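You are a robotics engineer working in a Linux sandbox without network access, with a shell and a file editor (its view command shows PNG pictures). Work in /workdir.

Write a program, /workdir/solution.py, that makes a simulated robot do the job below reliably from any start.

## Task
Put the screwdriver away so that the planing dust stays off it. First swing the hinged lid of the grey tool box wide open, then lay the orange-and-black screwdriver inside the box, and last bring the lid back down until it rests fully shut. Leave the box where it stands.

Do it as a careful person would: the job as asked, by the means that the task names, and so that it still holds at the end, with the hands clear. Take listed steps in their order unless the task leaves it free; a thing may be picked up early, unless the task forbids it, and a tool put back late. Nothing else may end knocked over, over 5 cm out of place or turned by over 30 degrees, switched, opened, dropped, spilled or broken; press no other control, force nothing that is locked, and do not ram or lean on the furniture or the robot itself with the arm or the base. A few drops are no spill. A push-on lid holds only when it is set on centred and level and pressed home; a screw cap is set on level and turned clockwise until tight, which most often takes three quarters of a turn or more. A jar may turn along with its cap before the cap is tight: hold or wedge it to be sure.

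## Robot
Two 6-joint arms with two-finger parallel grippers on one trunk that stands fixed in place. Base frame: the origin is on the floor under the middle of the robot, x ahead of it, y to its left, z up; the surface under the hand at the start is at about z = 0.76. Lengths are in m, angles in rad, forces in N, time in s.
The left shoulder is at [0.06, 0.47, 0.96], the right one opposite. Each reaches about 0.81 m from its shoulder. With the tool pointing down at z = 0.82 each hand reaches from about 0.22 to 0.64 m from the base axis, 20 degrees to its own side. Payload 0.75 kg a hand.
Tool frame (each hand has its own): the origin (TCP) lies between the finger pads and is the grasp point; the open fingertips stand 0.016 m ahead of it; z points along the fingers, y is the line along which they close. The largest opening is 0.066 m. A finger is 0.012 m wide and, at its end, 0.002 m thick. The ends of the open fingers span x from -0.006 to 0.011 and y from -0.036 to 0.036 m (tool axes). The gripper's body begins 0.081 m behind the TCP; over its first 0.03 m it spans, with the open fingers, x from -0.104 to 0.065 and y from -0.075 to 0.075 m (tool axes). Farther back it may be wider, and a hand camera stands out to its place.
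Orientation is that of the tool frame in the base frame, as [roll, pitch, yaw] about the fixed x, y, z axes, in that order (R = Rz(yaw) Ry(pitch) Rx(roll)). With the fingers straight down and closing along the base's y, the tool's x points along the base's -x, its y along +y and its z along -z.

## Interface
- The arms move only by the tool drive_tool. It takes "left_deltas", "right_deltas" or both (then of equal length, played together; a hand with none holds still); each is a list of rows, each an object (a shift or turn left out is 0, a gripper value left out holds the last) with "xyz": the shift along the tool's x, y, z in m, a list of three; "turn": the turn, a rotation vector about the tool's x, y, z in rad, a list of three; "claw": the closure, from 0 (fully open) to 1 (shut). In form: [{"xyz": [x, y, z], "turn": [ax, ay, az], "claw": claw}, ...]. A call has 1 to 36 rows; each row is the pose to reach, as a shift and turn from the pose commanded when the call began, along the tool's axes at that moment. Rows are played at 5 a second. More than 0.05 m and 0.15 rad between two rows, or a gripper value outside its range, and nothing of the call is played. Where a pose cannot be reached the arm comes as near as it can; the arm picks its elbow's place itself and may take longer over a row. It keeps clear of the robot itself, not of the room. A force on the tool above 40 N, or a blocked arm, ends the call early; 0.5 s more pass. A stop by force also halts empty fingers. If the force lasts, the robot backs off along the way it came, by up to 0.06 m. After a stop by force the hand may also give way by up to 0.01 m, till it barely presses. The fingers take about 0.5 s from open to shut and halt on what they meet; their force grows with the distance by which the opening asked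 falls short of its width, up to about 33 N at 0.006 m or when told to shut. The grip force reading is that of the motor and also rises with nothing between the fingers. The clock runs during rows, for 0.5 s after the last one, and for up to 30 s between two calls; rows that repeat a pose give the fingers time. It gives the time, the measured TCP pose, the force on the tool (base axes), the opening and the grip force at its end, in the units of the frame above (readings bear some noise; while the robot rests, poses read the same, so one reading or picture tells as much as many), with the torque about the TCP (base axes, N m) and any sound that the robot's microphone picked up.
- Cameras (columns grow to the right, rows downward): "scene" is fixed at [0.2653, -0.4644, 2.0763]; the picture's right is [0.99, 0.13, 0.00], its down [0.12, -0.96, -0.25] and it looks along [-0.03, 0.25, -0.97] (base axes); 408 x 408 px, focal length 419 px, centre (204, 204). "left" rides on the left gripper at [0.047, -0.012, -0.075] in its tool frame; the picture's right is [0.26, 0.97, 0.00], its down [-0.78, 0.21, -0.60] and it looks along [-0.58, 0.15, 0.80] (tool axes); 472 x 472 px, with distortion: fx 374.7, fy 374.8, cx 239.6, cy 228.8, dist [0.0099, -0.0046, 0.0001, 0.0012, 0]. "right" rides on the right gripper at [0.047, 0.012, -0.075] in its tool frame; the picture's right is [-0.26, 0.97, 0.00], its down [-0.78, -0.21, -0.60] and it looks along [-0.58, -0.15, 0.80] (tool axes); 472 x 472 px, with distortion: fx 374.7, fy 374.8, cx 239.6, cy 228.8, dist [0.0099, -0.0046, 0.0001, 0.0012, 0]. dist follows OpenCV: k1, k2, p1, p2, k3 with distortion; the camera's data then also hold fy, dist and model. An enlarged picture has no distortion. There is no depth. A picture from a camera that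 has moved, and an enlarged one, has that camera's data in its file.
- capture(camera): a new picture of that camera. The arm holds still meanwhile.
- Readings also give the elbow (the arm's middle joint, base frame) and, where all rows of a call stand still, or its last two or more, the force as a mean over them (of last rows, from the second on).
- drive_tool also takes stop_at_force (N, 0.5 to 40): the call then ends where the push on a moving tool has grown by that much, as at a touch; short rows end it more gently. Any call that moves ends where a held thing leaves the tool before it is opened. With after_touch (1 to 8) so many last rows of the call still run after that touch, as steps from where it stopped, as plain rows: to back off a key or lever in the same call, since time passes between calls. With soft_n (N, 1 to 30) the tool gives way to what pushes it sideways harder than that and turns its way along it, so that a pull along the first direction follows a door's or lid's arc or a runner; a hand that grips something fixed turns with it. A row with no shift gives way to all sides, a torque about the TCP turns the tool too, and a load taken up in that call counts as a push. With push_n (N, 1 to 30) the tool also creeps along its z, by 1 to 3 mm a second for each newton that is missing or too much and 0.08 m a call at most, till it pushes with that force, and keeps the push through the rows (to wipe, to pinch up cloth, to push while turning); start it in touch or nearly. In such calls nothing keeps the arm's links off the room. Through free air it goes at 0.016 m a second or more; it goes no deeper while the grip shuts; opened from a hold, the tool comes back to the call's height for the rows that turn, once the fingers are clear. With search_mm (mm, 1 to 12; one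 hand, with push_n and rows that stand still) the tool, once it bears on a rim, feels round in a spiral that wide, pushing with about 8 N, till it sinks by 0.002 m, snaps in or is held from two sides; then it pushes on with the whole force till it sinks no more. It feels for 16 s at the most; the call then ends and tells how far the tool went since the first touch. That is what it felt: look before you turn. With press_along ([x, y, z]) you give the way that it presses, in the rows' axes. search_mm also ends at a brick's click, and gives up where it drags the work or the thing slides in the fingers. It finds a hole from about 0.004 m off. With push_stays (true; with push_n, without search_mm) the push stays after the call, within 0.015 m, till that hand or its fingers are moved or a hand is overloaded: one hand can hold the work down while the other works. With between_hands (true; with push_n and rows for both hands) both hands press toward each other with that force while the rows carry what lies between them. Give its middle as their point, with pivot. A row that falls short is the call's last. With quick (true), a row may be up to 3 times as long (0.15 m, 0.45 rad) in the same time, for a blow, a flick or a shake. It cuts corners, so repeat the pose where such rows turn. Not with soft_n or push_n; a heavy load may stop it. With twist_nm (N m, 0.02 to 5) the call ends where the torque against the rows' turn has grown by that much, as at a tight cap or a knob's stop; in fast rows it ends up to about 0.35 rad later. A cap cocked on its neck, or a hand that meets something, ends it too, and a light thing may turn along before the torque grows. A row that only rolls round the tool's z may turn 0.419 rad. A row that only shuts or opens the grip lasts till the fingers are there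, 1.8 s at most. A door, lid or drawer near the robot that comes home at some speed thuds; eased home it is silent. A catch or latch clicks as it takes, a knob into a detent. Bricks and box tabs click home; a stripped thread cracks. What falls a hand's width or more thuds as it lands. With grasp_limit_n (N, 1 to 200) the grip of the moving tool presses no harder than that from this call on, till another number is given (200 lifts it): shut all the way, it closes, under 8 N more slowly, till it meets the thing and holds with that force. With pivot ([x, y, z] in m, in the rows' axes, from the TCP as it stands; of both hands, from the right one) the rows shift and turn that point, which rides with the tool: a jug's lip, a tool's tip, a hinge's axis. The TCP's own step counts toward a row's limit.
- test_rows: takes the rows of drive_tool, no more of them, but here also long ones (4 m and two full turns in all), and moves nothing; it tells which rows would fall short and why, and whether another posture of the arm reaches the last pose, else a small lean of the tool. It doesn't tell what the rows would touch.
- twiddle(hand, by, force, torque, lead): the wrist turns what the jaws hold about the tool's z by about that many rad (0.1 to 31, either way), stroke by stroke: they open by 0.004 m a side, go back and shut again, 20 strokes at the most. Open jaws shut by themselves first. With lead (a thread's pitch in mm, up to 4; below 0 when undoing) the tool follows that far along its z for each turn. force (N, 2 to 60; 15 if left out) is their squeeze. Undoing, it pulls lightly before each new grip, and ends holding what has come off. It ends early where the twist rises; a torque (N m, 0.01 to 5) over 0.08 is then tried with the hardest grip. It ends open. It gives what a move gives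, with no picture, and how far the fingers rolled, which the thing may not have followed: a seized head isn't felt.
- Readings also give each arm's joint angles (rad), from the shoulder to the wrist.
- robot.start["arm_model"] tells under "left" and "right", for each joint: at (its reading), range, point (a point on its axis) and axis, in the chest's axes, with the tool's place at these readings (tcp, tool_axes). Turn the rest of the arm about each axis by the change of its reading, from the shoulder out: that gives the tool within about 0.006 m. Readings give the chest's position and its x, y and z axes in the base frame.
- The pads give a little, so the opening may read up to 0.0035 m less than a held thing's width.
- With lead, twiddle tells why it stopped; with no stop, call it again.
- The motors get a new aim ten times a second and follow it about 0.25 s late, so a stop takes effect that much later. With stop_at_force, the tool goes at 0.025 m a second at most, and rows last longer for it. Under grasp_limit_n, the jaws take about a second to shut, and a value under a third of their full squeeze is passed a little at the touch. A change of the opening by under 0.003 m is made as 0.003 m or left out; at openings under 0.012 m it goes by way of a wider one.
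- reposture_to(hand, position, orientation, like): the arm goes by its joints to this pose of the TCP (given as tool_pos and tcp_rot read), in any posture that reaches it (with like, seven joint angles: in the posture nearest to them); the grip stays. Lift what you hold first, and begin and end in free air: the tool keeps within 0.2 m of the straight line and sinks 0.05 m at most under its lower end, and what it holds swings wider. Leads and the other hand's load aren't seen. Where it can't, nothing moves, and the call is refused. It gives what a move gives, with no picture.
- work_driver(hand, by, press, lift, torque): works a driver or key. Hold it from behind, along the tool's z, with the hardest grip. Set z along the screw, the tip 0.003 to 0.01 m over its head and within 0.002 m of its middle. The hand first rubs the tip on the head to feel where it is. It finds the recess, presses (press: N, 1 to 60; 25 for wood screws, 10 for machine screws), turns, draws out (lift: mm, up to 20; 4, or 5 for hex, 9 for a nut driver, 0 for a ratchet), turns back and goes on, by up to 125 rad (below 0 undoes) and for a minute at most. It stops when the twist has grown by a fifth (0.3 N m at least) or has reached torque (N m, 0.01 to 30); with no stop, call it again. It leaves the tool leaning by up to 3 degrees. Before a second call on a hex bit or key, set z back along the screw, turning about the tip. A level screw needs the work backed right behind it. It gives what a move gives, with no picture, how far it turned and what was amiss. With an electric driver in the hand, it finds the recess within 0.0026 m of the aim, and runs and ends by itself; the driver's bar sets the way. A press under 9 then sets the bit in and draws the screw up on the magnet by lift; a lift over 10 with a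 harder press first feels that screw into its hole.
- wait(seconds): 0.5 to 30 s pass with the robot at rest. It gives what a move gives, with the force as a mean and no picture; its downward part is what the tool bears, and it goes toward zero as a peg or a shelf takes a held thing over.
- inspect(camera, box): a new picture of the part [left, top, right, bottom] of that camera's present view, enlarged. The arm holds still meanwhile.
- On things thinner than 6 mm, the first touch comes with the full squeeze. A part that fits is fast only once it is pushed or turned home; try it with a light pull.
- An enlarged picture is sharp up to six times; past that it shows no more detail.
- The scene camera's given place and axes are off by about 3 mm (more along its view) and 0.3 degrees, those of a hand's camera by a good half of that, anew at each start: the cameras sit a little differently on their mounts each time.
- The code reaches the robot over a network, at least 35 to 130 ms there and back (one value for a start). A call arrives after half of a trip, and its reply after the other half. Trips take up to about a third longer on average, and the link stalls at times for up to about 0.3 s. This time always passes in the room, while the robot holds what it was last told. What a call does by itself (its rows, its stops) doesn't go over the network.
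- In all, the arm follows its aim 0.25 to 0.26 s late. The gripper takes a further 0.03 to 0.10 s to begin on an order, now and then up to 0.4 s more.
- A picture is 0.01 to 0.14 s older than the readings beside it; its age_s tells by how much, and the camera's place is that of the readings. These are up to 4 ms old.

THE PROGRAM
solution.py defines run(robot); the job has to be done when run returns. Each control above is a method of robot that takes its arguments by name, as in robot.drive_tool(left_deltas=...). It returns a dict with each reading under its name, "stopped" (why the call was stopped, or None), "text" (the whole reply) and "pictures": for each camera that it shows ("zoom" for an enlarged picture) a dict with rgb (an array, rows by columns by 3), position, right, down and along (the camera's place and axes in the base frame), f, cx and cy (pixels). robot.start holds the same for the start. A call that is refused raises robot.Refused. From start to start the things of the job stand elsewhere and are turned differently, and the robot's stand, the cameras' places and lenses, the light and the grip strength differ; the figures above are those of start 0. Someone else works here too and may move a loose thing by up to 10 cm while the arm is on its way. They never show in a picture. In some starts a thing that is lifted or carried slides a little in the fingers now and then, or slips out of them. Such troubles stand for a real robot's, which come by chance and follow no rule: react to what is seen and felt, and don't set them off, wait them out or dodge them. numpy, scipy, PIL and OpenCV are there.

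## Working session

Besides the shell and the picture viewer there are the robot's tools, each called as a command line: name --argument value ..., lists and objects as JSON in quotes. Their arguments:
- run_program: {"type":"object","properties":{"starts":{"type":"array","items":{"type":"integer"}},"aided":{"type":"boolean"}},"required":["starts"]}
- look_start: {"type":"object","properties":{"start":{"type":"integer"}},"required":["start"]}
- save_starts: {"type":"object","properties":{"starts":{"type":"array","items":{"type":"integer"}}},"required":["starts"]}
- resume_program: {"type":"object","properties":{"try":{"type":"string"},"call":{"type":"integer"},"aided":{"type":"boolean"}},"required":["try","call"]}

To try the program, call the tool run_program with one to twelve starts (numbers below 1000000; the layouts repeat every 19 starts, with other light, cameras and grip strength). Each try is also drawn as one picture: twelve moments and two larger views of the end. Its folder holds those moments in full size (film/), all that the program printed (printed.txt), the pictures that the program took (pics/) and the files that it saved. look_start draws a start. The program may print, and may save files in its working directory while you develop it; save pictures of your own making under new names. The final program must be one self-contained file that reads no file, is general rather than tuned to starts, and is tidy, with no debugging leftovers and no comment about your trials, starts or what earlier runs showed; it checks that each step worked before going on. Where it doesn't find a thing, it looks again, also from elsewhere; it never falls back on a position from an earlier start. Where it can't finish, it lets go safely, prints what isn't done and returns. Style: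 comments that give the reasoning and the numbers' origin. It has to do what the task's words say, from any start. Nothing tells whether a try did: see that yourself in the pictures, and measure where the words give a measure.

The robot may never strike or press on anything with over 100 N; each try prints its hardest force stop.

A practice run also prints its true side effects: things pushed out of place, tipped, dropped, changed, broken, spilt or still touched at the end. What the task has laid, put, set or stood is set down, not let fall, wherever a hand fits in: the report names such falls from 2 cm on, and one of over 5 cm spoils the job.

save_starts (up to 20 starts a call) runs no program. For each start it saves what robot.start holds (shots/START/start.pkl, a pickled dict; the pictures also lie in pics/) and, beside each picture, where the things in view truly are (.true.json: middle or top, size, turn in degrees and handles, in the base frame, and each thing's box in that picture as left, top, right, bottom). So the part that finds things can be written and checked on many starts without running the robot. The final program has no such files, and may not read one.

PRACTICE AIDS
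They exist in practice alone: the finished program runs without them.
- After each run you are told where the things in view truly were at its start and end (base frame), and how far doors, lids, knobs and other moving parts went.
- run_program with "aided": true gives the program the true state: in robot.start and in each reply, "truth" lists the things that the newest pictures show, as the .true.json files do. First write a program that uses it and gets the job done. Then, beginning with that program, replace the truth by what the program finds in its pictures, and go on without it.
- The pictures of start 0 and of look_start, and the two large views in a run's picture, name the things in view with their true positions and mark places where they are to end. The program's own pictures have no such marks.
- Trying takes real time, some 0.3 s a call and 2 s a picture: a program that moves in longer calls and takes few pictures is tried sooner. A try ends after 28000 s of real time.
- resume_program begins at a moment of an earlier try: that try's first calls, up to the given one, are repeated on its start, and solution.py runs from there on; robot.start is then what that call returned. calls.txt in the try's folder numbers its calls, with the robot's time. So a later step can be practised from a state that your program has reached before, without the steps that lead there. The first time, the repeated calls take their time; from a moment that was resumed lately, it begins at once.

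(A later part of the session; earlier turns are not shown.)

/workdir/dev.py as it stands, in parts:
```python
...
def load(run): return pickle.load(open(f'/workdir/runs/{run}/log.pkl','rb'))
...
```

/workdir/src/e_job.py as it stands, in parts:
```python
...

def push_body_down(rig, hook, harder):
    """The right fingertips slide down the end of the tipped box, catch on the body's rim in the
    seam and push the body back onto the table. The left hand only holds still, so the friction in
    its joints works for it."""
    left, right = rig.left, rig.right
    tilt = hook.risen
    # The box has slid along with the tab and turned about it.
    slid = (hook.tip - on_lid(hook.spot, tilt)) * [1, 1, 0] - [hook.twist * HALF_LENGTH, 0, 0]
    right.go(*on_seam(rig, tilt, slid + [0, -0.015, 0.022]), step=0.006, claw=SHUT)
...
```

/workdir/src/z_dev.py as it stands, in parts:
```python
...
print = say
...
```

```bash
cd /workdir; n=$(grep -n "lost the tab" runs/068_start131/dev.txt | cut -d: -f1); sed -n "$((n-24)),$((n+6))p" runs/068_start131/dev.txt | sed -e 's/\[ */[/g; s/  */ /g; s/ g6[56].[0-9]//; s/push_body_down/pbd/; s/| box//' | cut -c1-170
```

```text
41 pbd r [-49 -226 158] p42 lag [1 5 4] F [-8 -8 3] g0.0  [0.429, -0.023] -88 t6 lid 0.1
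42 pbd l [-107 -27 178] p6 lag [-2 -4 54] F [2 -10 -20] r [-48 -226 155] p42 lag [0 6 3] F [-6 -10 5] g0.0  [0.429, -0.023] -88 t6 lid 0.1
 .. 43 sight [108/75] score 108 share 0.75 [-12.9 15.1 -21.3] [0.3 -6. -4.2] lid -0.0 (0.1)
 watch risen 5.2 lid -0.0 creep 0.2,-13
44 pbd l [-106 -27 178] p6 lag [-2 -5 54] F [2 -11 -20] r [-48 -224 155] p42 lag [0 6 1] F [-6 -10 9] g0.0  [0.429, -0.022] -88 t6 lid 0.1
 .. 45 sight [106/73] score 106 share 0.74 [-13.1 14.4 -20.9] [0.3 -5.9 -4.2] lid -0.0 (0.1)
 watch risen 5.1 lid -0.0 creep 0.1,-13
46 pbd l [-106 -25 178] p7 lag [-3 -6 55] F [0 3 -20] r [-47 -223 154] p42 lag [-1 6 -2] F [-4 -10 12] g0.0  [0.43, -0.02] -88 t6 lid 0.1
 .. 47 sight [107/77] score 107 share 0.74 [-13.4 12.9 -19.9] [0.3 -5.7 -4.4] lid -0.0 (0.1)
 watch risen 4.9 lid -0.0 creep 0.0,-13
48 pbd l [-105 -24 177] p7 lag [-4 -8 55] F [-1 9 -20] r [-46 -222 153] p41 lag [-2 5 -4] F [-5 -11 15] g0.0  [0.43, -0.019] -88 t6 lid 0.1
 .. 49 sight [109/80] score 109 share 0.75 [-14. 11.5 -19.4] [0.2 -5.4 -4.6] lid 0.0 (0.1)
 watch risen 4.7 lid 0.0 creep 0.0,-14
50 pbd l [-104 -24 177] p7 lag [-5 -9 55] F [-2 15 -19] r [-45 -221 153] p41 lag [-3 6 -6] F [-2 -10 16] g0.0  [0.431, -0.017] -88 t6 lid 0.2
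 .. 51 sight [105/81] score 105 share 0.72 [-14.2 10.7 -19.2] [0.1 -5.5 -4.9] lid 0.0 (0.4)
 watch risen 4.7 lid 0.0 creep 0.0,-14
52 pbd l [-107 -31 194] p5 lag [-1 -1 38] F [0 1 -10] r [-48 -216 143] p42 lag [0 2 0] F [4 0 7] g0.0  [0.438, -0.019] -86 t0 lid 9.9
 .. 53 sight [64/75] score 75 share 0.74 [-12.2 16.5 2.7] [-0. -0.5 -6. ] lid 10.5 (9.9)
 watch risen 9.7 lid 10.5 creep 6.3,-17
54 pbd r [-48 -215 143] p42 lag [0 0 5] F [4 3 1] g0.0  [0.438, -0.019] -86 t0 lid 10.1
55 pbd r [-48 -250 146] p42 lag [0 0 11] F [14 5 -7] g0.0  [0.438, -0.019] -86 t0 lid 2.5
56 pbd r [-69 -256 177] p42 lag [-1 -1 9] F [14 3 -5]  [0.438, -0.019] -86 t0 lid 2.4
 .. 57 sight [0/7] score 7 share 0.20 [-10.7 17.9 1.2] [0.6 -0.4 -6.9] lid 12.0 (2.4)
 .. 58 sight [0/21] score 21 share 0.26 [-3.1 9.2 -7.8] [0.8 1.8 -3.5] lid 12.4 (2.4)
Trying to open the lid: the left camera lost the tab.
59 withdraw r [-69 -301 178] p42 lag [0 -1 8] F [14 3 -4]  [0.438, -0.019] -86 t0 lid 2.4
60 withdraw r [-71 -301 273] p42 lag [3 0 15] F [-2 0 -9]  [0.438, -0.019] -86 t0 lid 2.4
61 swing r [-266 -689 389] p88 lag [197 381 -106] F [1 0 -9]  [0.438, -0.019] -86 t0 lid 2.4
62 withdraw l [-166 -33 208] p4 lag [-2 1 25] F [2 -21 -7]  [0.438, -0.019] -86 t0 lid 2.4
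63 withdraw l [-167 -35 277] p4 lag [-1 3 28] F [0 1 -7]  [0.438, -0.019] -86 t0 lid 2.4
64 withdraw l [-168 60 441] p4 lag [0 8 16] F [0 -16 3]  [0.438, -0.019] -86 t0 lid 2.4
```

```bash
cd /workdir; python3 - <<'E'
import pickle
L=pickle.load(open('runs/068_start120/log.pkl','rb'))
print(L[159][2]['stopped']); print(L[159][2]['text'][:900])
E
grep -h "creep [3-9]\|creep [1-9][0-9]" runs/06[5-8]_*/dev.txt | wc -l; grep -c "lost the tab\|tab slipped" runs/06[1-8]_*/dev.txt | grep -v ":0"
```

```text
stopped in row 4 (right hand): the force on the tool changed by as much as was asked; the commanded pose now lies on the row's line, as far along as the tool got
time_s: 197.3
left_tool_pos: [0.1465, 0.6961, 1.155]
left_tcp_rot: [3.138, -0.016, -1.941]
left_force: [-1.7, 0.0, -0.9]
left_wrist_torque: [0.25, -0.16, -0.05]
left_finger_gap: 0.0659
left_gripper_force: 0.1
left_joint angles: [-1.203, -0.328, 0.0, 1.588, -0.003, 1.897, -0.003]
left_elbow: [0.0458, 0.432, 1.2631]
right_tool_pos: [0.3039, -0.3537, 0.7772]
right_tcp_rot: [-3.138, 0.0, 2.04]
right_force: [0.9, -0.5, 5.9]
right_wrist_torque: [0.3, -0.49, 0.1]
right_finger_gap: 0.0533
right_gripper_force: 0.1
right_joint angles: [0.445, 0.225, 0.0, 2.409, 0.002, 0.511, 1.545]
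right_elbow: [0.173, -0.416, 1.239]
right joints allow a turn about the tool's z of: [1.396, -4.538]
chest position: [-0.0002, 0.0002, 0.96]
chest axes: [[1.0, 0.0, 0.0002], [0.0, 1.0, -0.0001], [-0.0002, 0.0001, 1.0]]
stopped in row 4 (right hand): the force on the tool changed by as much as was asked; the commanded po
31
runs/068_start131/dev.txt:1
```

```bash
cd /workdir && cat mk.sh && wc -l src/*.py && cat src/a_head.py src/b_arm.py
```

```text
#!/bin/sh
cd /workdir; cat src/a_head.py src/b_arm.py src/c_box.py src/d_driver.py src/e_job.py $( [ "$1" = final ] || echo src/z_dev.py ) > solution.py; python3 -m py_compile solution.py
   69 src/a_head.py
  248 src/b_arm.py
  281 src/c_box.py
   91 src/d_driver.py
  838 src/e_job.py
   70 src/z_dev.py
   15 src/z_drop.py
   27 src/z_move.py
 1639 total
"""Put the screwdriver away: open the tool box, lay the screwdriver in it, shut the lid.

The arms are soft and their readings are off by millimetres and degrees, while the lid's tab is only
6 mm deep. So the box, whose edges are known, serves as the measure: before each fine move a hand's
camera tells where that hand truly is, and poses are given in the box's own frame. The screwdriver
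is found by the two orange ends of its handle. Lengths are in m; angles in degrees unless they are
joint angles or rotation vectors.
"""
import collections
import contextlib
import warnings

import cv2
import numpy as np
from scipy import ndimage, optimize
from scipy.spatial.transform import Rotation

UP = np.array([0.0, 0.0, 1.0])
TABLE_Z = 0.76    # from the task


class Unfinished(Exception):
    """A step could not be done; the message says which."""


# ---------------------------------------------------------------- geometry

def vec(*parts):
    return np.array(parts, float)


def unit(v):
    return v / np.linalg.norm(v, axis=-1, keepdims=True)


def turn(rotvec):
    return Rotation.from_rotvec(rotvec).as_matrix()


def rotvec(matrix):
    return Rotation.from_matrix(matrix).as_rotvec()


def about_x(degrees):
    return turn([np.radians(degrees), 0, 0])


def about_y(degrees):
    return turn([0, np.radians(degrees), 0])


def about_z(degrees):
    return turn([0, 0, np.radians(degrees)])


def heading(v):
    return np.degrees(np.arctan2(v[1], v[0]))


def side_on(yaw, pitch):
    """Tool axes with the fingers pointing at `yaw`, `pitch` degrees under the level, and one jaw
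    above the other. The camera is then on the fingers' left."""
    return about_z(yaw) @ about_y(pitch) @ np.array([[0, 0, 1.0], [1, 0, 0], [0, 1, 0]])


def top_down(yaw):
    """Tool axes with the fingers straight down and the camera looking toward `yaw` degrees."""
    return about_z(yaw) @ np.diag([-1.0, 1.0, -1.0])


# ---------------------------------------------------------------- arms

# From the robot's description.
TIP = 0.016    # fingertips ahead of the TCP
JAW = 0.033    # each open jaw beside the tool's axis
OPEN, NARROW, SHUT = 0.0, 0.18, 1.0    # closures for 66, 54 and 0 mm


class Kinematics:
    """One arm from robot.start["arm_model"]; the third of its seven joints is a stand-in."""
    JOINTS = [0, 1, 3, 4, 5, 6]

    def __init__(self, model, chest):
        self.home = np.array(model["at"])[self.JOINTS]
        # Planned poses keep off the stops by what the joints sag, and leave the elbow 10 mm of reach.
        low, high = np.array(model["range"])[self.JOINTS].T
        self.low = low + np.radians([4, 4, 20, 4, 4, 5])
        self.high = high - np.radians([4, 4, 4, 4, 4, 5])
        self.points = np.array(model["point"])[self.JOINTS] + chest
        self.axes = unit(np.array(model["axis"])[self.JOINTS])
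        self.tcp = np.array(model["tcp"]) + chest
        self.tool = Rotation.from_matrix(np.array(model["tool_axes"]).T).as_matrix()

    def forward(self, angles):
        """TCP, tool axes and the 6 x 6 Jacobian at these joint angles."""
        rot, shift, points, axes = np.eye(3), np.zeros(3), [], []
        for point, axis, angle in zip(self.points, self.axes, angles - self.home):
            points.append(rot @ point + shift)
            axes.append(rot @ axis)
            step = turn(axis * angle)
            shift, rot = shift + rot @ (point - step @ point), rot @ step
        tcp = rot @ self.tcp + shift
        return tcp, rot @ self.tool, np.c_[np.cross(axes, tcp - np.array(points)), axes].T

    def inverse(self, pos, rot, seed):
        """The joint angles next to `seed` that come nearest to the pose, and the miss in m."""
        angles, weight = np.clip(seed, self.low, self.high), vec(1, 1, 1, 0.3, 0.3, 0.3)
        for _ in range(50):
            tcp, axes, jacobian = self.forward(angles)
            miss = np.r_[pos - tcp, rotvec(rot @ axes.T)] * weight
            jacobian = jacobian * weight[:, None]
            pull = jacobian.T @ miss
            jacobian *= np.where(pull < 0, angles > self.low, angles < self.high)
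            step = jacobian.T @ np.linalg.solve(jacobian @ jacobian.T + 1e-4 * np.eye(6), miss)
            if np.abs(step).max() < 1e-4:
                break
            angles = np.clip(angles + step / max(1, np.abs(step).max() / 0.4), self.low, self.high)
        return angles, np.linalg.norm(miss)

    def slew(self, pos, rot):
        """The heading of the wrist, 0.2 m behind the TCP, from the shoulder, in rad."""
        return np.radians(heading(pos - 0.2 * rot[:, 2] - self.points[1]))


class Rig:
    """The robot with its latest readings, its two hands and the place of the box."""

    def __init__(self, robot):
        self.robot = robot
        self.readings = dict(robot.start)
        self.left, self.right = Hand(self, "left"), Hand(self, "right")
        self.box_pos = self.box_rot = None
        self.home = None        # where the box stood before the robot touched it
        self.touched = False    # whether the robot may have shifted it from there
        self.clicked = False    # whether the catch has been heard since this was last cleared
        self.laid = False       # whether the screwdriver has been set down in the box

    def call(self, control, **arguments):
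        reply = getattr(self.robot, control)(**arguments)
        self.readings.update(reply)
        self.clicked |= "click" in reply["text"]
        return reply

    def photo(self, camera):
        return Photo(self.call("capture", camera=camera)["pictures"][camera])

    def drive(self, goals, step=0.03, claw=None, hold=0, **options):
        """Take the commanded pose of each hand in `goals` straight to its (pos, rot), at most
        `step` m and 0.12 rad a row and 36 rows a call. True if all rows were played."""
        begin = {hand: (hand.aim_pos, hand.aim_rot) for hand in goals}
        moves = {hand: (pos - hand.aim_pos, rotvec(hand.aim_rot.T @ rot))
                 for hand, (pos, rot) in goals.items()}
        count = max(int(max(np.linalg.norm(shift) / step, np.linalg.norm(spin) / 0.12)) + 1
                    for shift, spin in moves.values())
        shares = np.minimum(np.arange(1, count + hold + 1) / count, 1)
        for first in range(0, len(shares), 36):
            deltas = {}
            for hand, (shift, spin) in moves.items():
                rows = deltas[hand.side + "_deltas"] = []
                for share in shares[first:first + 36]:
                    pos, rot = begin[hand][0] + shift * share, begin[hand][1] @ turn(spin * share)
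                    rows.append({"xyz": (hand.aim_rot.T @ (pos - hand.aim_pos)).tolist(),
                                 "turn": rotvec(hand.aim_rot.T @ rot).tolist()})
                    if claw is not None:
                        rows[-1]["claw"] = float(claw)
                hand.aim_pos, hand.aim_rot = pos, rot
            reply = self.call("drive_tool", **deltas, **options)
            if reply["stopped"] or "out of reach" in reply["text"]:
                # After a stop the robot takes the measured pose for the commanded one; after a row
                # that fell short it keeps the nearest that it can reach, which is close to that.
                for hand in (self.left, self.right) if reply["stopped"] else goals:
                    hand.aim_pos, hand.aim_rot = hand.read_pos, hand.read_rot
                    hand.aim_known = bool(reply["stopped"])
                return False
        return True


class Hand:
    """One hand. Three poses differ on these soft arms: the commanded one (aim), the one that the
    motors read, and the true one. The last is the reading plus an error that the hand's camera
    measures, and that holds for a few centimetres around the place where it was measured."""

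    def __init__(self, rig, side):
        self.rig, self.side = rig, side
        start = rig.robot.start
        self.kinematics = Kinematics(start["arm_model"][side], np.array(start["chest position"]))
        self.aim_pos, self.aim_rot = self.read_pos, self.read_rot
        self.aim_known = True
        self.outward = 1 if side == "left" else -1    # the sign of y on its own side
        self.parked = False
        self.forget()

    def forget(self):
        self.error_pos, self.error_rot = np.zeros(3), np.eye(3)

    def reading(self, name):
        return self.rig.readings[f"{self.side}_{name}"]

    @property
    def read_pos(self):
        return np.array(self.reading("tool_pos"))

    @property
    def read_rot(self):
        return Rotation.from_euler("xyz", self.reading("tcp_rot")).as_matrix()

    @property
    def gap(self):
        return self.reading("finger_gap")

    @property
    def angles(self):
        return np.array(self.reading("joint angles"))[Kinematics.JOINTS]

    @property
    def pos(self):
        """The true TCP in the box frame."""
        return self.rig.box_rot.T @ (self.read_pos + self.error_pos - self.rig.box_pos)

    @property
    def rot(self):
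        """The true tool axes in the box frame."""
        return self.rig.box_rot.T @ self.error_rot @ self.read_rot

    @property
    def lead(self):
        """How far the command is ahead of the reading, in the box's axes."""
        return self.rig.box_rot.T @ (self.aim_pos - self.read_pos)

    def as_read(self, pos, rot):
        """What the motors read when the hand is truly at this pose of the box frame."""
        rig = self.rig
        return rig.box_pos + rig.box_rot @ pos - self.error_pos, self.error_rot.T @ rig.box_rot @ rot

    def aim_for(self, pos, rot):
        """The command for a pose of the box frame, given that the arm trails as much as now."""
        pos, rot = self.as_read(pos, rot)
        return self.aim_pos + pos - self.read_pos, rot @ self.read_rot.T @ self.aim_rot

    def aim_by(self, shift):
        return self.aim_pos + self.rig.box_rot @ vec(*shift), self.aim_rot

    def go(self, pos, rot, **options):
        return self.rig.drive({self: self.aim_for(pos, rot)}, **options)

    def shift(self, shift, **options):
        return self.rig.drive({self: self.aim_by(shift)}, **options)

    def reach(self, pos, rot, within=0.004, **options):
        """Go to a pose of the box frame and make up for what joint friction leaves undone."""
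        for _ in range(4):
            if not self.go(pos, rot, **options):
                return False
            if np.linalg.norm(self.pos - pos) < within:
                break
        return True

    def arrive(self, pos, rot, **options):
        """Go to a pose; False if the hand stopped further from it than it usually trails."""
        return self.go(pos, rot, **options) or (np.linalg.norm(self.pos - pos) < 0.03
                                                and np.linalg.norm(rotvec(self.rot.T @ rot)) < 0.15)

    def ease_off(self):
        """Take back the command's downward lead, so that the hand no longer presses on anything."""
        self.shift([0, 0, 0.003 + max(-self.lead[2], 0)], step=0.005)

    def grip(self, claw, force=200):
        return self.rig.drive({self: (self.aim_pos, self.aim_rot)}, claw=claw, hold=1,
                              grasp_limit_n=force)

    def swing_to(self, pos, rot):
        """Go by the joints, through free air, as near as they allow to a pose of the base frame:
        elbow up and wrist unflipped, as at the start."""
        seeds = [[self.kinematics.slew(pos, rot), 0.1, 1.6, roll, 1.4, spin]
                 for roll in (0, -1.2, 1.2) for spin in (0, -2, 2)]
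        angles, _ = min((self.kinematics.inverse(pos, rot, seed) for seed in seeds),
                        key=lambda fit: 20 * fit[1] + (fit[0][4] < 0) + 0.1 * abs(fit[0][3]))
        self.parked = False
        return self.swing(angles)

    def swing(self, angles, halvings=2):
        """The robot refuses a swing that bulges by over 0.2 m; that one is made in halves."""
        pos, rot, _ = self.kinematics.forward(angles)
        with warnings.catch_warnings():
            warnings.simplefilter("ignore")    # a level tool is the Euler angles' singular case
            euler = Rotation.from_matrix(rot).as_euler("xyz")
        try:
            reply = self.rig.call("reposture_to", hand=self.side, position=pos.tolist(),
                                  orientation=euler.tolist(), like=np.insert(angles, 2, 0).tolist())
        except self.rig.robot.Refused:
            if not halvings:
                raise
            halfway = (self.angles + angles) / 2
            return self.swing(halfway, halvings - 1) and self.swing(angles, halvings - 1)
        self.aim_pos, self.aim_rot = (self.read_pos, self.read_rot) if reply["stopped"] else (pos, rot)
        self.aim_known = True
        return not reply["stopped"]

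    def restate_aim(self):
        """A touch is told by the command's lead, so that must be known exactly. Unlike rows, a swing
        gives the command outright; this one moves the hand by a centimetre or so."""
        if not self.aim_known:
            with contextlib.suppress(self.rig.robot.Refused):
                self.swing(self.kinematics.inverse(self.aim_pos, self.aim_rot, self.angles)[0], 0)

    def hover(self, yaw, facing):
        """High over the table in the direction `yaw` from the shoulder, the camera toward `facing`."""
        self.forget()
        shoulder = self.kinematics.points[1]
        return self.swing_to(shoulder + about_z(yaw) @ vec(0.24, 0, 0.2), top_down(facing))

    def park(self):
        """Out to the hand's own side, where the arm hides least from the scene camera."""
        if not self.parked:
            self.parked = self.hover(69 * self.outward, 69 * self.outward)
```

```bash
cd /workdir && sed -n 1,330p src/e_job.py
```

```text
# ---------------------------------------------------------------- looking

AJAR = 2.3           # the lid rests on its catch at this angle
FREE = AJAR + 0.5    # and is surely clear of it at this one
GOOD_SHARE = 0.45    # a true fit finds 0.55 to 0.8 of the edges; the rest are hidden or too faint


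def box_in_photo(photo, doubt, hidden=False):
    """The box's place, its axes and the lid's angle, searched for all over the table; or None.
    The camera's height may be off by `doubt`. From above, a lid that is ajar looks shut."""
    middle = vec(0.37, 0.05, TABLE_Z)    # of the part of the table that both hands reach
    fit = BoxFit(photo, middle, np.eye(3), np.zeros(3), vec(0.3, 0.3, doubt, doubt, doubt, 1), hidden)
    cell = 2 if photo.focal[0] < 520 * np.linalg.norm(photo.pos - middle) else 3
    places = [np.r_[-about_z(yaw) @ vec(x, y, 0), 0, 0, np.radians(yaw)]
              for x in np.linspace(-0.12, 0.12, 4) for y in np.linspace(-0.28, 0.28, 8)
              for yaw in range(-32, 33, 4)]
    fits = [fit.search([np.r_[place, lid] for place in places], np.r_[np.zeros(6), lid], cell)
            for lid in (0, WIDE_OPEN)]
    _, share, state = max(fits, key=lambda result: result[1])
    if share < GOOD_SHARE:
        return None
    rot = about_z(-np.degrees(state[5]))
    return middle - rot @ vec(*state[:2], 0), rot, state[6]


def locate_box(rig):
    """Find the box by the scene camera, or else by a hand's, and return the lid's angle."""
    rig.left.park()
    rig.right.park()
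    found = box_in_photo(rig.photo("scene"), 0.002)
    for hand in (rig.left, rig.right):
        if not found:
            hand.hover(-50 * hand.outward, -50 * hand.outward)
            hand.grip(OPEN)
            found = box_in_photo(rig.photo(hand.side), 0.03, finger_mask(hand))
            hand.park()
    if not found:
        raise Unfinished("the tool box was not found")
    rig.box_pos, rig.box_rot, lid = found
    if not rig.touched:    # whatever moved it so far was not the robot
        rig.home = rig.box_pos, rig.box_rot
    return lid


def sight(hand, guesses, wide):
    """Fit the box in a new picture of this hand's camera, from each of these believed states.
    `wide` is for a new posture, where the readings may be off by 30 mm and 8 degrees."""
    box_rot = hand.error_rot.T @ hand.rig.box_rot
    fit = BoxFit(hand.rig.photo(hand.side), hand.read_pos - box_rot @ hand.pos, box_rot, hand.pos,
                 np.repeat([0.012, 0.06] if wide else [0.0045, 0.03], 3), finger_mask(hand))
    if wide:
        tilts = (-6, -2, 2, 6)
        changes = np.array([np.r_[fit.axes[:, 2] * depth, fit.axes @ np.radians([nod, pan, roll]), 0]
                            for depth in (-0.014, 0, 0.014) for nod in tilts for pan in tilts
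                            for roll in np.linspace(-10, 10, 9)])
        fits = [fit.search(guess + changes, guess, 3) for guess in guesses]
    else:
        fits = [fit.refine(guess, guess) for guess in guesses]
    _, share, state = max(fits, key=lambda result: result[0])
    return state if share > GOOD_SHARE else None


def look(hand, lids, wide=False):
    """Measure where the hand truly is and return the lid's angle, which is near one of `lids`."""
    guesses = [np.r_[np.zeros(6), lid] for lid in lids]
    state = sight(hand, guesses, wide)
    if state is None:    # once more, from a little higher
        hand.shift([0, 0, 0.02] if wide else [0, 0, 0])
        state = sight(hand, guesses, True)
    if state is None:
        raise Unfinished(f"the {hand.side} camera did not find the tool box")
    box_rot = hand.rig.box_rot
    hand.error_pos = hand.error_pos + box_rot @ state[:3]
    hand.error_rot = box_rot @ turn(state[3:6]) @ box_rot.T @ hand.error_rot
    return state[6]


def come_to_see(hand, pos, rot, above, lids):
    """Take up a new posture from `above` it (the arm follows a descent closely, a rise not) and
    look."""
    hand.forget()
    if not (hand.swing_to(*hand.as_read(pos + above, rot)) and hand.go(pos, rot, claw=OPEN)):
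        if np.linalg.norm(hand.pos - pos) > 0.04:
            raise Unfinished(f"the {hand.side} hand was stopped on its way to the tool box")
    return look(hand, lids, wide=True)


def withdraw(hand):
    """Back off and park. The swing to the parking place dips, so it begins well clear of the lid."""
    if hand.parked:
        return
    if hand.rig.box_pos is not None:
        upright = hand.rot[2, 2] < -0.74    # steeper than any pose at the lid
        if hand.lead[2] < -0.005:
            hand.ease_off()
        if not upright:    # the fingers may be under the lid
            hand.shift(-0.06 * hand.rot[:, 2] * [1, 1, 0], step=0.015)
        hand.shift([0, 0, max(0.28 - hand.pos[2], 0)])
        if upright:
            hand.shift([0, hand.outward * max(0.33 - hand.outward * hand.pos[1], 0), 0])
        elif abs(hand.pos[1]) < HALF_LENGTH:
            hand.shift([0, 0.1 * hand.outward, max(0.43 - hand.pos[2], 0)])
    hand.park()


# ---------------------------------------------------------------- the lid

# The catch may hold more than the empty box weighs, so the left hand lifts the tab while the right
# keeps the body down. Neither can follow the lid's whole arc without dragging the box, so from 15
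# degrees on the lid rides on shut fingers, which reach in from both ends like rods.
HOOK_TIP = vec(-HALF_WIDTH, -0.01, 0.125)    # under the tab, a little toward the right hand
LOWER_TIP = vec(0, -JAW, TIP)
END_LOOK = vec(0, -0.045, 0.04)
PROP_ANGLE = 22


def front_rot(rig):
    """The left hand square to the box's front, unless that takes its wrist, 0.25 m behind the
    fingers, past the end of its reach at y = -0.06. Any flatter, it meets the robot's platform."""
    tab = rig.box_pos + rig.box_rot @ HOOK_TIP
    most = np.degrees(np.arcsin(np.clip((tab[1] + 0.06) / 0.25, -1, 1)))
    return side_on(np.clip(most - heading(rig.box_rot[:, 0]), -20, 0), 6)


def end_rot(rig):
    """The right hand square to the box's end: its fingertips hold on the wall only within about 15
    degrees of that. On a box turned clockwise it splits the difference, to stay off the robot."""
    return side_on(90 - min(heading(rig.box_rot[:, 0]), 0) / 2, 8)


def under_lid(rig, degrees, out=0.0):
    """The pose at which the right hand's shut fingers bear the lid's rim at this angle, or `out`
    of it along the fingers. They taper, and are 20 mm from their axis where the rim lies on them."""
    rot = side_on(np.interp(degrees, [20, 60], [heading(end_rot(rig)[:, 2]), 80]), 8)
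    tip = vec(-0.06, -0.168, RIM_Z - np.interp(degrees, [30, 90], [0.02, 0.012]))
    return on_lid(tip, degrees) - rot[:, 2] * (TIP + out), rot


def behind_lid(rig, degrees, out=0.0):
    """The same for the left hand's fingers, which reach 25 mm over the end of the lid's top. Where
    the arm would be stretched, with its wrist 0.6 m from the shoulder, they slant more."""
    edge = on_lid(vec(-0.055, 0.19, LID_Z + 0.009), degrees)
    wrist = rig.box_pos + rig.box_rot @ (edge - 0.19 * side_on(-78, 8)[:, 2])
    span = np.linalg.norm(wrist - rig.left.kinematics.points[1])
    rot = side_on(np.interp(span, [0.58, 0.63], [-78, -63]), 8) @ about_z(180)
    return edge - rot[:, 2] * (TIP - 0.025 + out), rot


def get_behind_lid(rig, degrees):
    """Fingers that fall short would push on the lid's end, and the box along with it."""
    for out in (0.1, 0):
        pos, rot = behind_lid(rig, degrees, out)
        rig.left.reach(pos, rot, within=0.004 + 0.1 * out, claw=SHUT)
        if np.linalg.norm(rig.left.pos - pos) > 0.02:
            raise Unfinished("the left hand did not get behind the lid")


def end_view(hand):
    """A pose, in the posture of the two above, from which the camera sees both box and lid. The
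    camera stands out toward the robot and meets the shoulder when the TCP is nearer than x = 0.2,
    so the view is swung round a box that stands near."""
    pos = vec(-0.085, 0.31 * hand.outward, 0.18)
    lack = max(0.23 - (hand.rig.box_pos + hand.rig.box_rot @ pos)[0], 0)
    around = about_z(-np.degrees(lack / pos[1]))
    return around @ pos, around @ side_on(-90 * hand.outward, 12) @ about_z(90 + 90 * hand.outward)


def see_end(hand, lid):
    return come_to_see(hand, *end_view(hand), vec(0, 0.03 * hand.outward, 0.13), [lid])


def front_view(rig):
    rot = front_rot(rig)
    return HOOK_TIP + [0, 0, 0.06] - 0.082 * rot[:, 2], rot


def see_front(hand):
    come_to_see(hand, *front_view(hand.rig), vec(0, 0.04, 0.14), [0, AJAR])
    hand.restate_aim()
    return see_seam(hand)


def see_seam(hand):
    """Whether the lid is shut or ajar, as its angle. The lid's rim hides the 8 mm between the two
    from any camera but one that is near and low, so the fingertips go to 14 mm before the tab."""
    rot = front_rot(hand.rig)
    for offset in ([-0.04, 0, 0.02], [-0.018, 0, 0.007]):
        hand.go(HOOK_TIP - rot @ LOWER_TIP + offset, rot, step=0.01)
        lid = look(hand, [0, AJAR], wide=True)
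    return AJAR if lid > AJAR / 2 else 0


class Hook:
    """The left hand's lower fingertip under the tab. The jaws stay open, so the camera keeps its
    view; a pinch would have to slant, and then works itself off the tab."""

    def __init__(self, hand, lid):
        self.hand, self.lid, self.rot = hand, lid, front_rot(hand.rig)
        self.creep = self.twist = 0.0
        pos = on_lid(HOOK_TIP - [0, 0, 0.005], lid) - self.rot @ LOWER_TIP
        for _ in range(4):    # the jaws clear tab and top by only 6 mm each
            hand.go(pos + [-0.014, 0, 0], self.rot, step=0.004)
            look(hand, [lid])
            if hand.pos[2] < pos[2] + 0.002:
                break
        # The tab is 6 mm deep and the camera judges depth to 3 mm, so the hand goes on until it
        # sees the box give way or its command leads by 10 mm, which is about 8 N.
        hand.rig.touched = True
        hand.shift([pos[0] - 0.002 - hand.pos[0], 0, 0], step=0.004)
        look(hand, [lid])
        untouched = hand.error_pos
        for _ in range(8):
            hand.shift([0.0025, 0, 0], step=0.004)
            look(hand, [lid])
            given = (untouched - hand.error_pos) @ hand.rig.box_rot[:, 0]
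            if given > 0.0012 or hand.lead[0] > 0.01 or hand.pos[0] > pos[0] + 0.006:
                break
        # Where on the shut lid the fingertip was set, and where it was last seen.
        self.seat = self.spot = np.r_[on_lid(self.tip, -lid)[:2], HOOK_TIP[2]]

    @property
    def tip(self):
        return self.hand.pos + self.hand.rot @ LOWER_TIP

    @property
    def risen(self):
        """By how many degrees the tab has come up, be it with the lid alone or with the whole box."""
        return np.degrees(np.arcsin((self.tip[2] - self.seat[2]) / (HINGE[0] - self.seat[0])))

    def watch(self):
        """Measure the lid's angle on the body, and how far the fingertip has crept from its seat."""
        hand, guesses = self.hand, []
        # Either the lid has come up or the whole box has, until the gap is too wide to mistake.
        for lid in [max(self.risen, AJAR)] + [0] * int(self.lid < 7):
            spin = vec(0, np.radians(lid - self.risen), self.twist)
            shift = on_lid(self.spot, lid) - turn(spin) @ hand.rot @ LOWER_TIP - hand.pos
            # The box may have slid sideways by more than one fit's reach, which is 4 mm.
            guesses += [np.r_[shift + [0, slid, 0], spin, lid] for slid in 0.007 * np.arange(1, -4, -1)]
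        state = sight(hand, guesses, False)
        if state is None:
            state = sight(hand, guesses, True)
        if state is None:
            raise Unfinished("the left camera lost the tab")
        self.twist, self.lid = state[5:]
        self.spot = on_lid(hand.pos + state[:3] + turn(state[3:6]) @ hand.rot @ LOWER_TIP, -self.lid)
        self.creep = max(self.seat[0] - self.spot[0], 0)
        if self.spot[2] > self.seat[2] + 0.005:
            raise Unfinished("the tab slipped off the finger")

    def step(self, degrees):
        """Move the tab by this angle from where it has got to; the arm sticks and then starts."""
        hand = self.hand
        arc = on_lid(self.seat, self.risen + degrees) - on_lid(self.seat, self.risen)
        if self.lid > FREE:
            aside = (self.seat[1] - self.spot[1]) / 3
        else:
            # The arm reaches across from the left. By its joints' stiffness it pulls straight up
            # when the command leads by 0.14 mm to the right for each millimetre upward.
            lead = hand.aim_pos - hand.read_pos + arc
            aside = -0.14 * lead[2] - lead[1]
        hand.go(self.tip + arc + [self.creep, aside, 0] - self.rot @ LOWER_TIP, self.rot, step=0.004)


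def on_seam(rig, degrees, offset):
    """The right hand's pose with its fingertips next to the seam, near the front of the box's end,
    when the box is tipped back by this angle. At this slope the tips need little pressure to hold."""
    rot = about_y(degrees) @ side_on(heading(end_rot(rig)[:, 2]), 42)
    return on_lid(vec(-0.07, -HALF_LENGTH, RIM_Z) + offset, degrees) - rot[:, 2] * TIP, rot


def push_body_down(rig, hook, harder):
    """The right fingertips slide down the end of the tipped box, catch on the body's rim in the
    seam and push the body back onto the table. The left hand only holds still, so the friction in
    its joints works for it."""
    left, right = rig.left, rig.right
    tilt = hook.risen
    # The box has slid along with the tab and turned about it.
    slid = (hook.tip - on_lid(hook.spot, tilt)) * [1, 1, 0] - [hook.twist * HALF_LENGTH, 0, 0]
    right.go(*on_seam(rig, tilt, slid + [0, -0.015, 0.022]), step=0.006, claw=SHUT)
    hook.watch()
    if hook.lid > FREE:    # a catch near the limit gives with time
        right.go(*on_seam(rig, 0, END_LOOK), claw=OPEN)
        return
    # With a lead toward the robot, the fingertips drag the tab onto the hook rather than off it.
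    right.go(*on_seam(rig, tilt, slid + [-0.002 - right.lead[0], -0.002, 0.011]), step=0.004)
    right.shift([0, 0.005 + harder, 0], step=0.003)
    for _ in range(18):
        # The left hand leans against the right one's push, unless it nears the end of the tab.
        follow = [hook.creep, 0.001 if hook.spot[1] < -0.027 else -0.0004,
                  0.002 * np.clip(tilt - hook.risen, 0, 2)]
        goals = {right: right.aim_by([0, 0.001, -0.003]), left: left.aim_by(follow)}
        whole = rig.drive(goals, step=0.003)
        hook.watch()
        tip = right.pos + TIP * right.rot[:, 2]
        if hook.lid > FREE or tip[2] < RIM_Z or not whole:
            break
    right.error_pos = right.error_pos - rig.box_rot[:, 1] * (tip[1] + HALF_LENGTH)    # the box has slid
    right.shift([0, -0.005, max(-right.lead[2], 0) + 0.004], step=0.004)
    right.shift([0, -0.035, 0.01], step=0.006)
    right.go(*on_seam(rig, 0, END_LOOK), claw=OPEN)


def lift_lid(rig, hook):
    """Raise the tab. A catch of over 7 N lets the whole box tip instead of the lid."""
    pushes = 0
    for _ in range(40):
        if hook.lid > FREE:
            for _ in range(3):    # the jolt of the catch may have shaken the finger half off
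                if hook.creep > 0.002:
                    hook.step(0)
                    hook.watch()
            if hook.risen > 14:
                return
            hook.step(3)
        elif hook.risen < 3.5:
            hook.step(3 if hook.risen < 1.5 else 1.8)
        elif pushes < 3:
            push_body_down(rig, hook, 0.002 * pushes)
            pushes += 1
        else:
            break
        if hook.risen > 1:
            hook.watch()
    for _ in range(8):
        if hook.risen > 0:
            hook.step(-2)
    raise Unfinished("the lid's catch did not give")


def lower_lid(rig, degrees):
```

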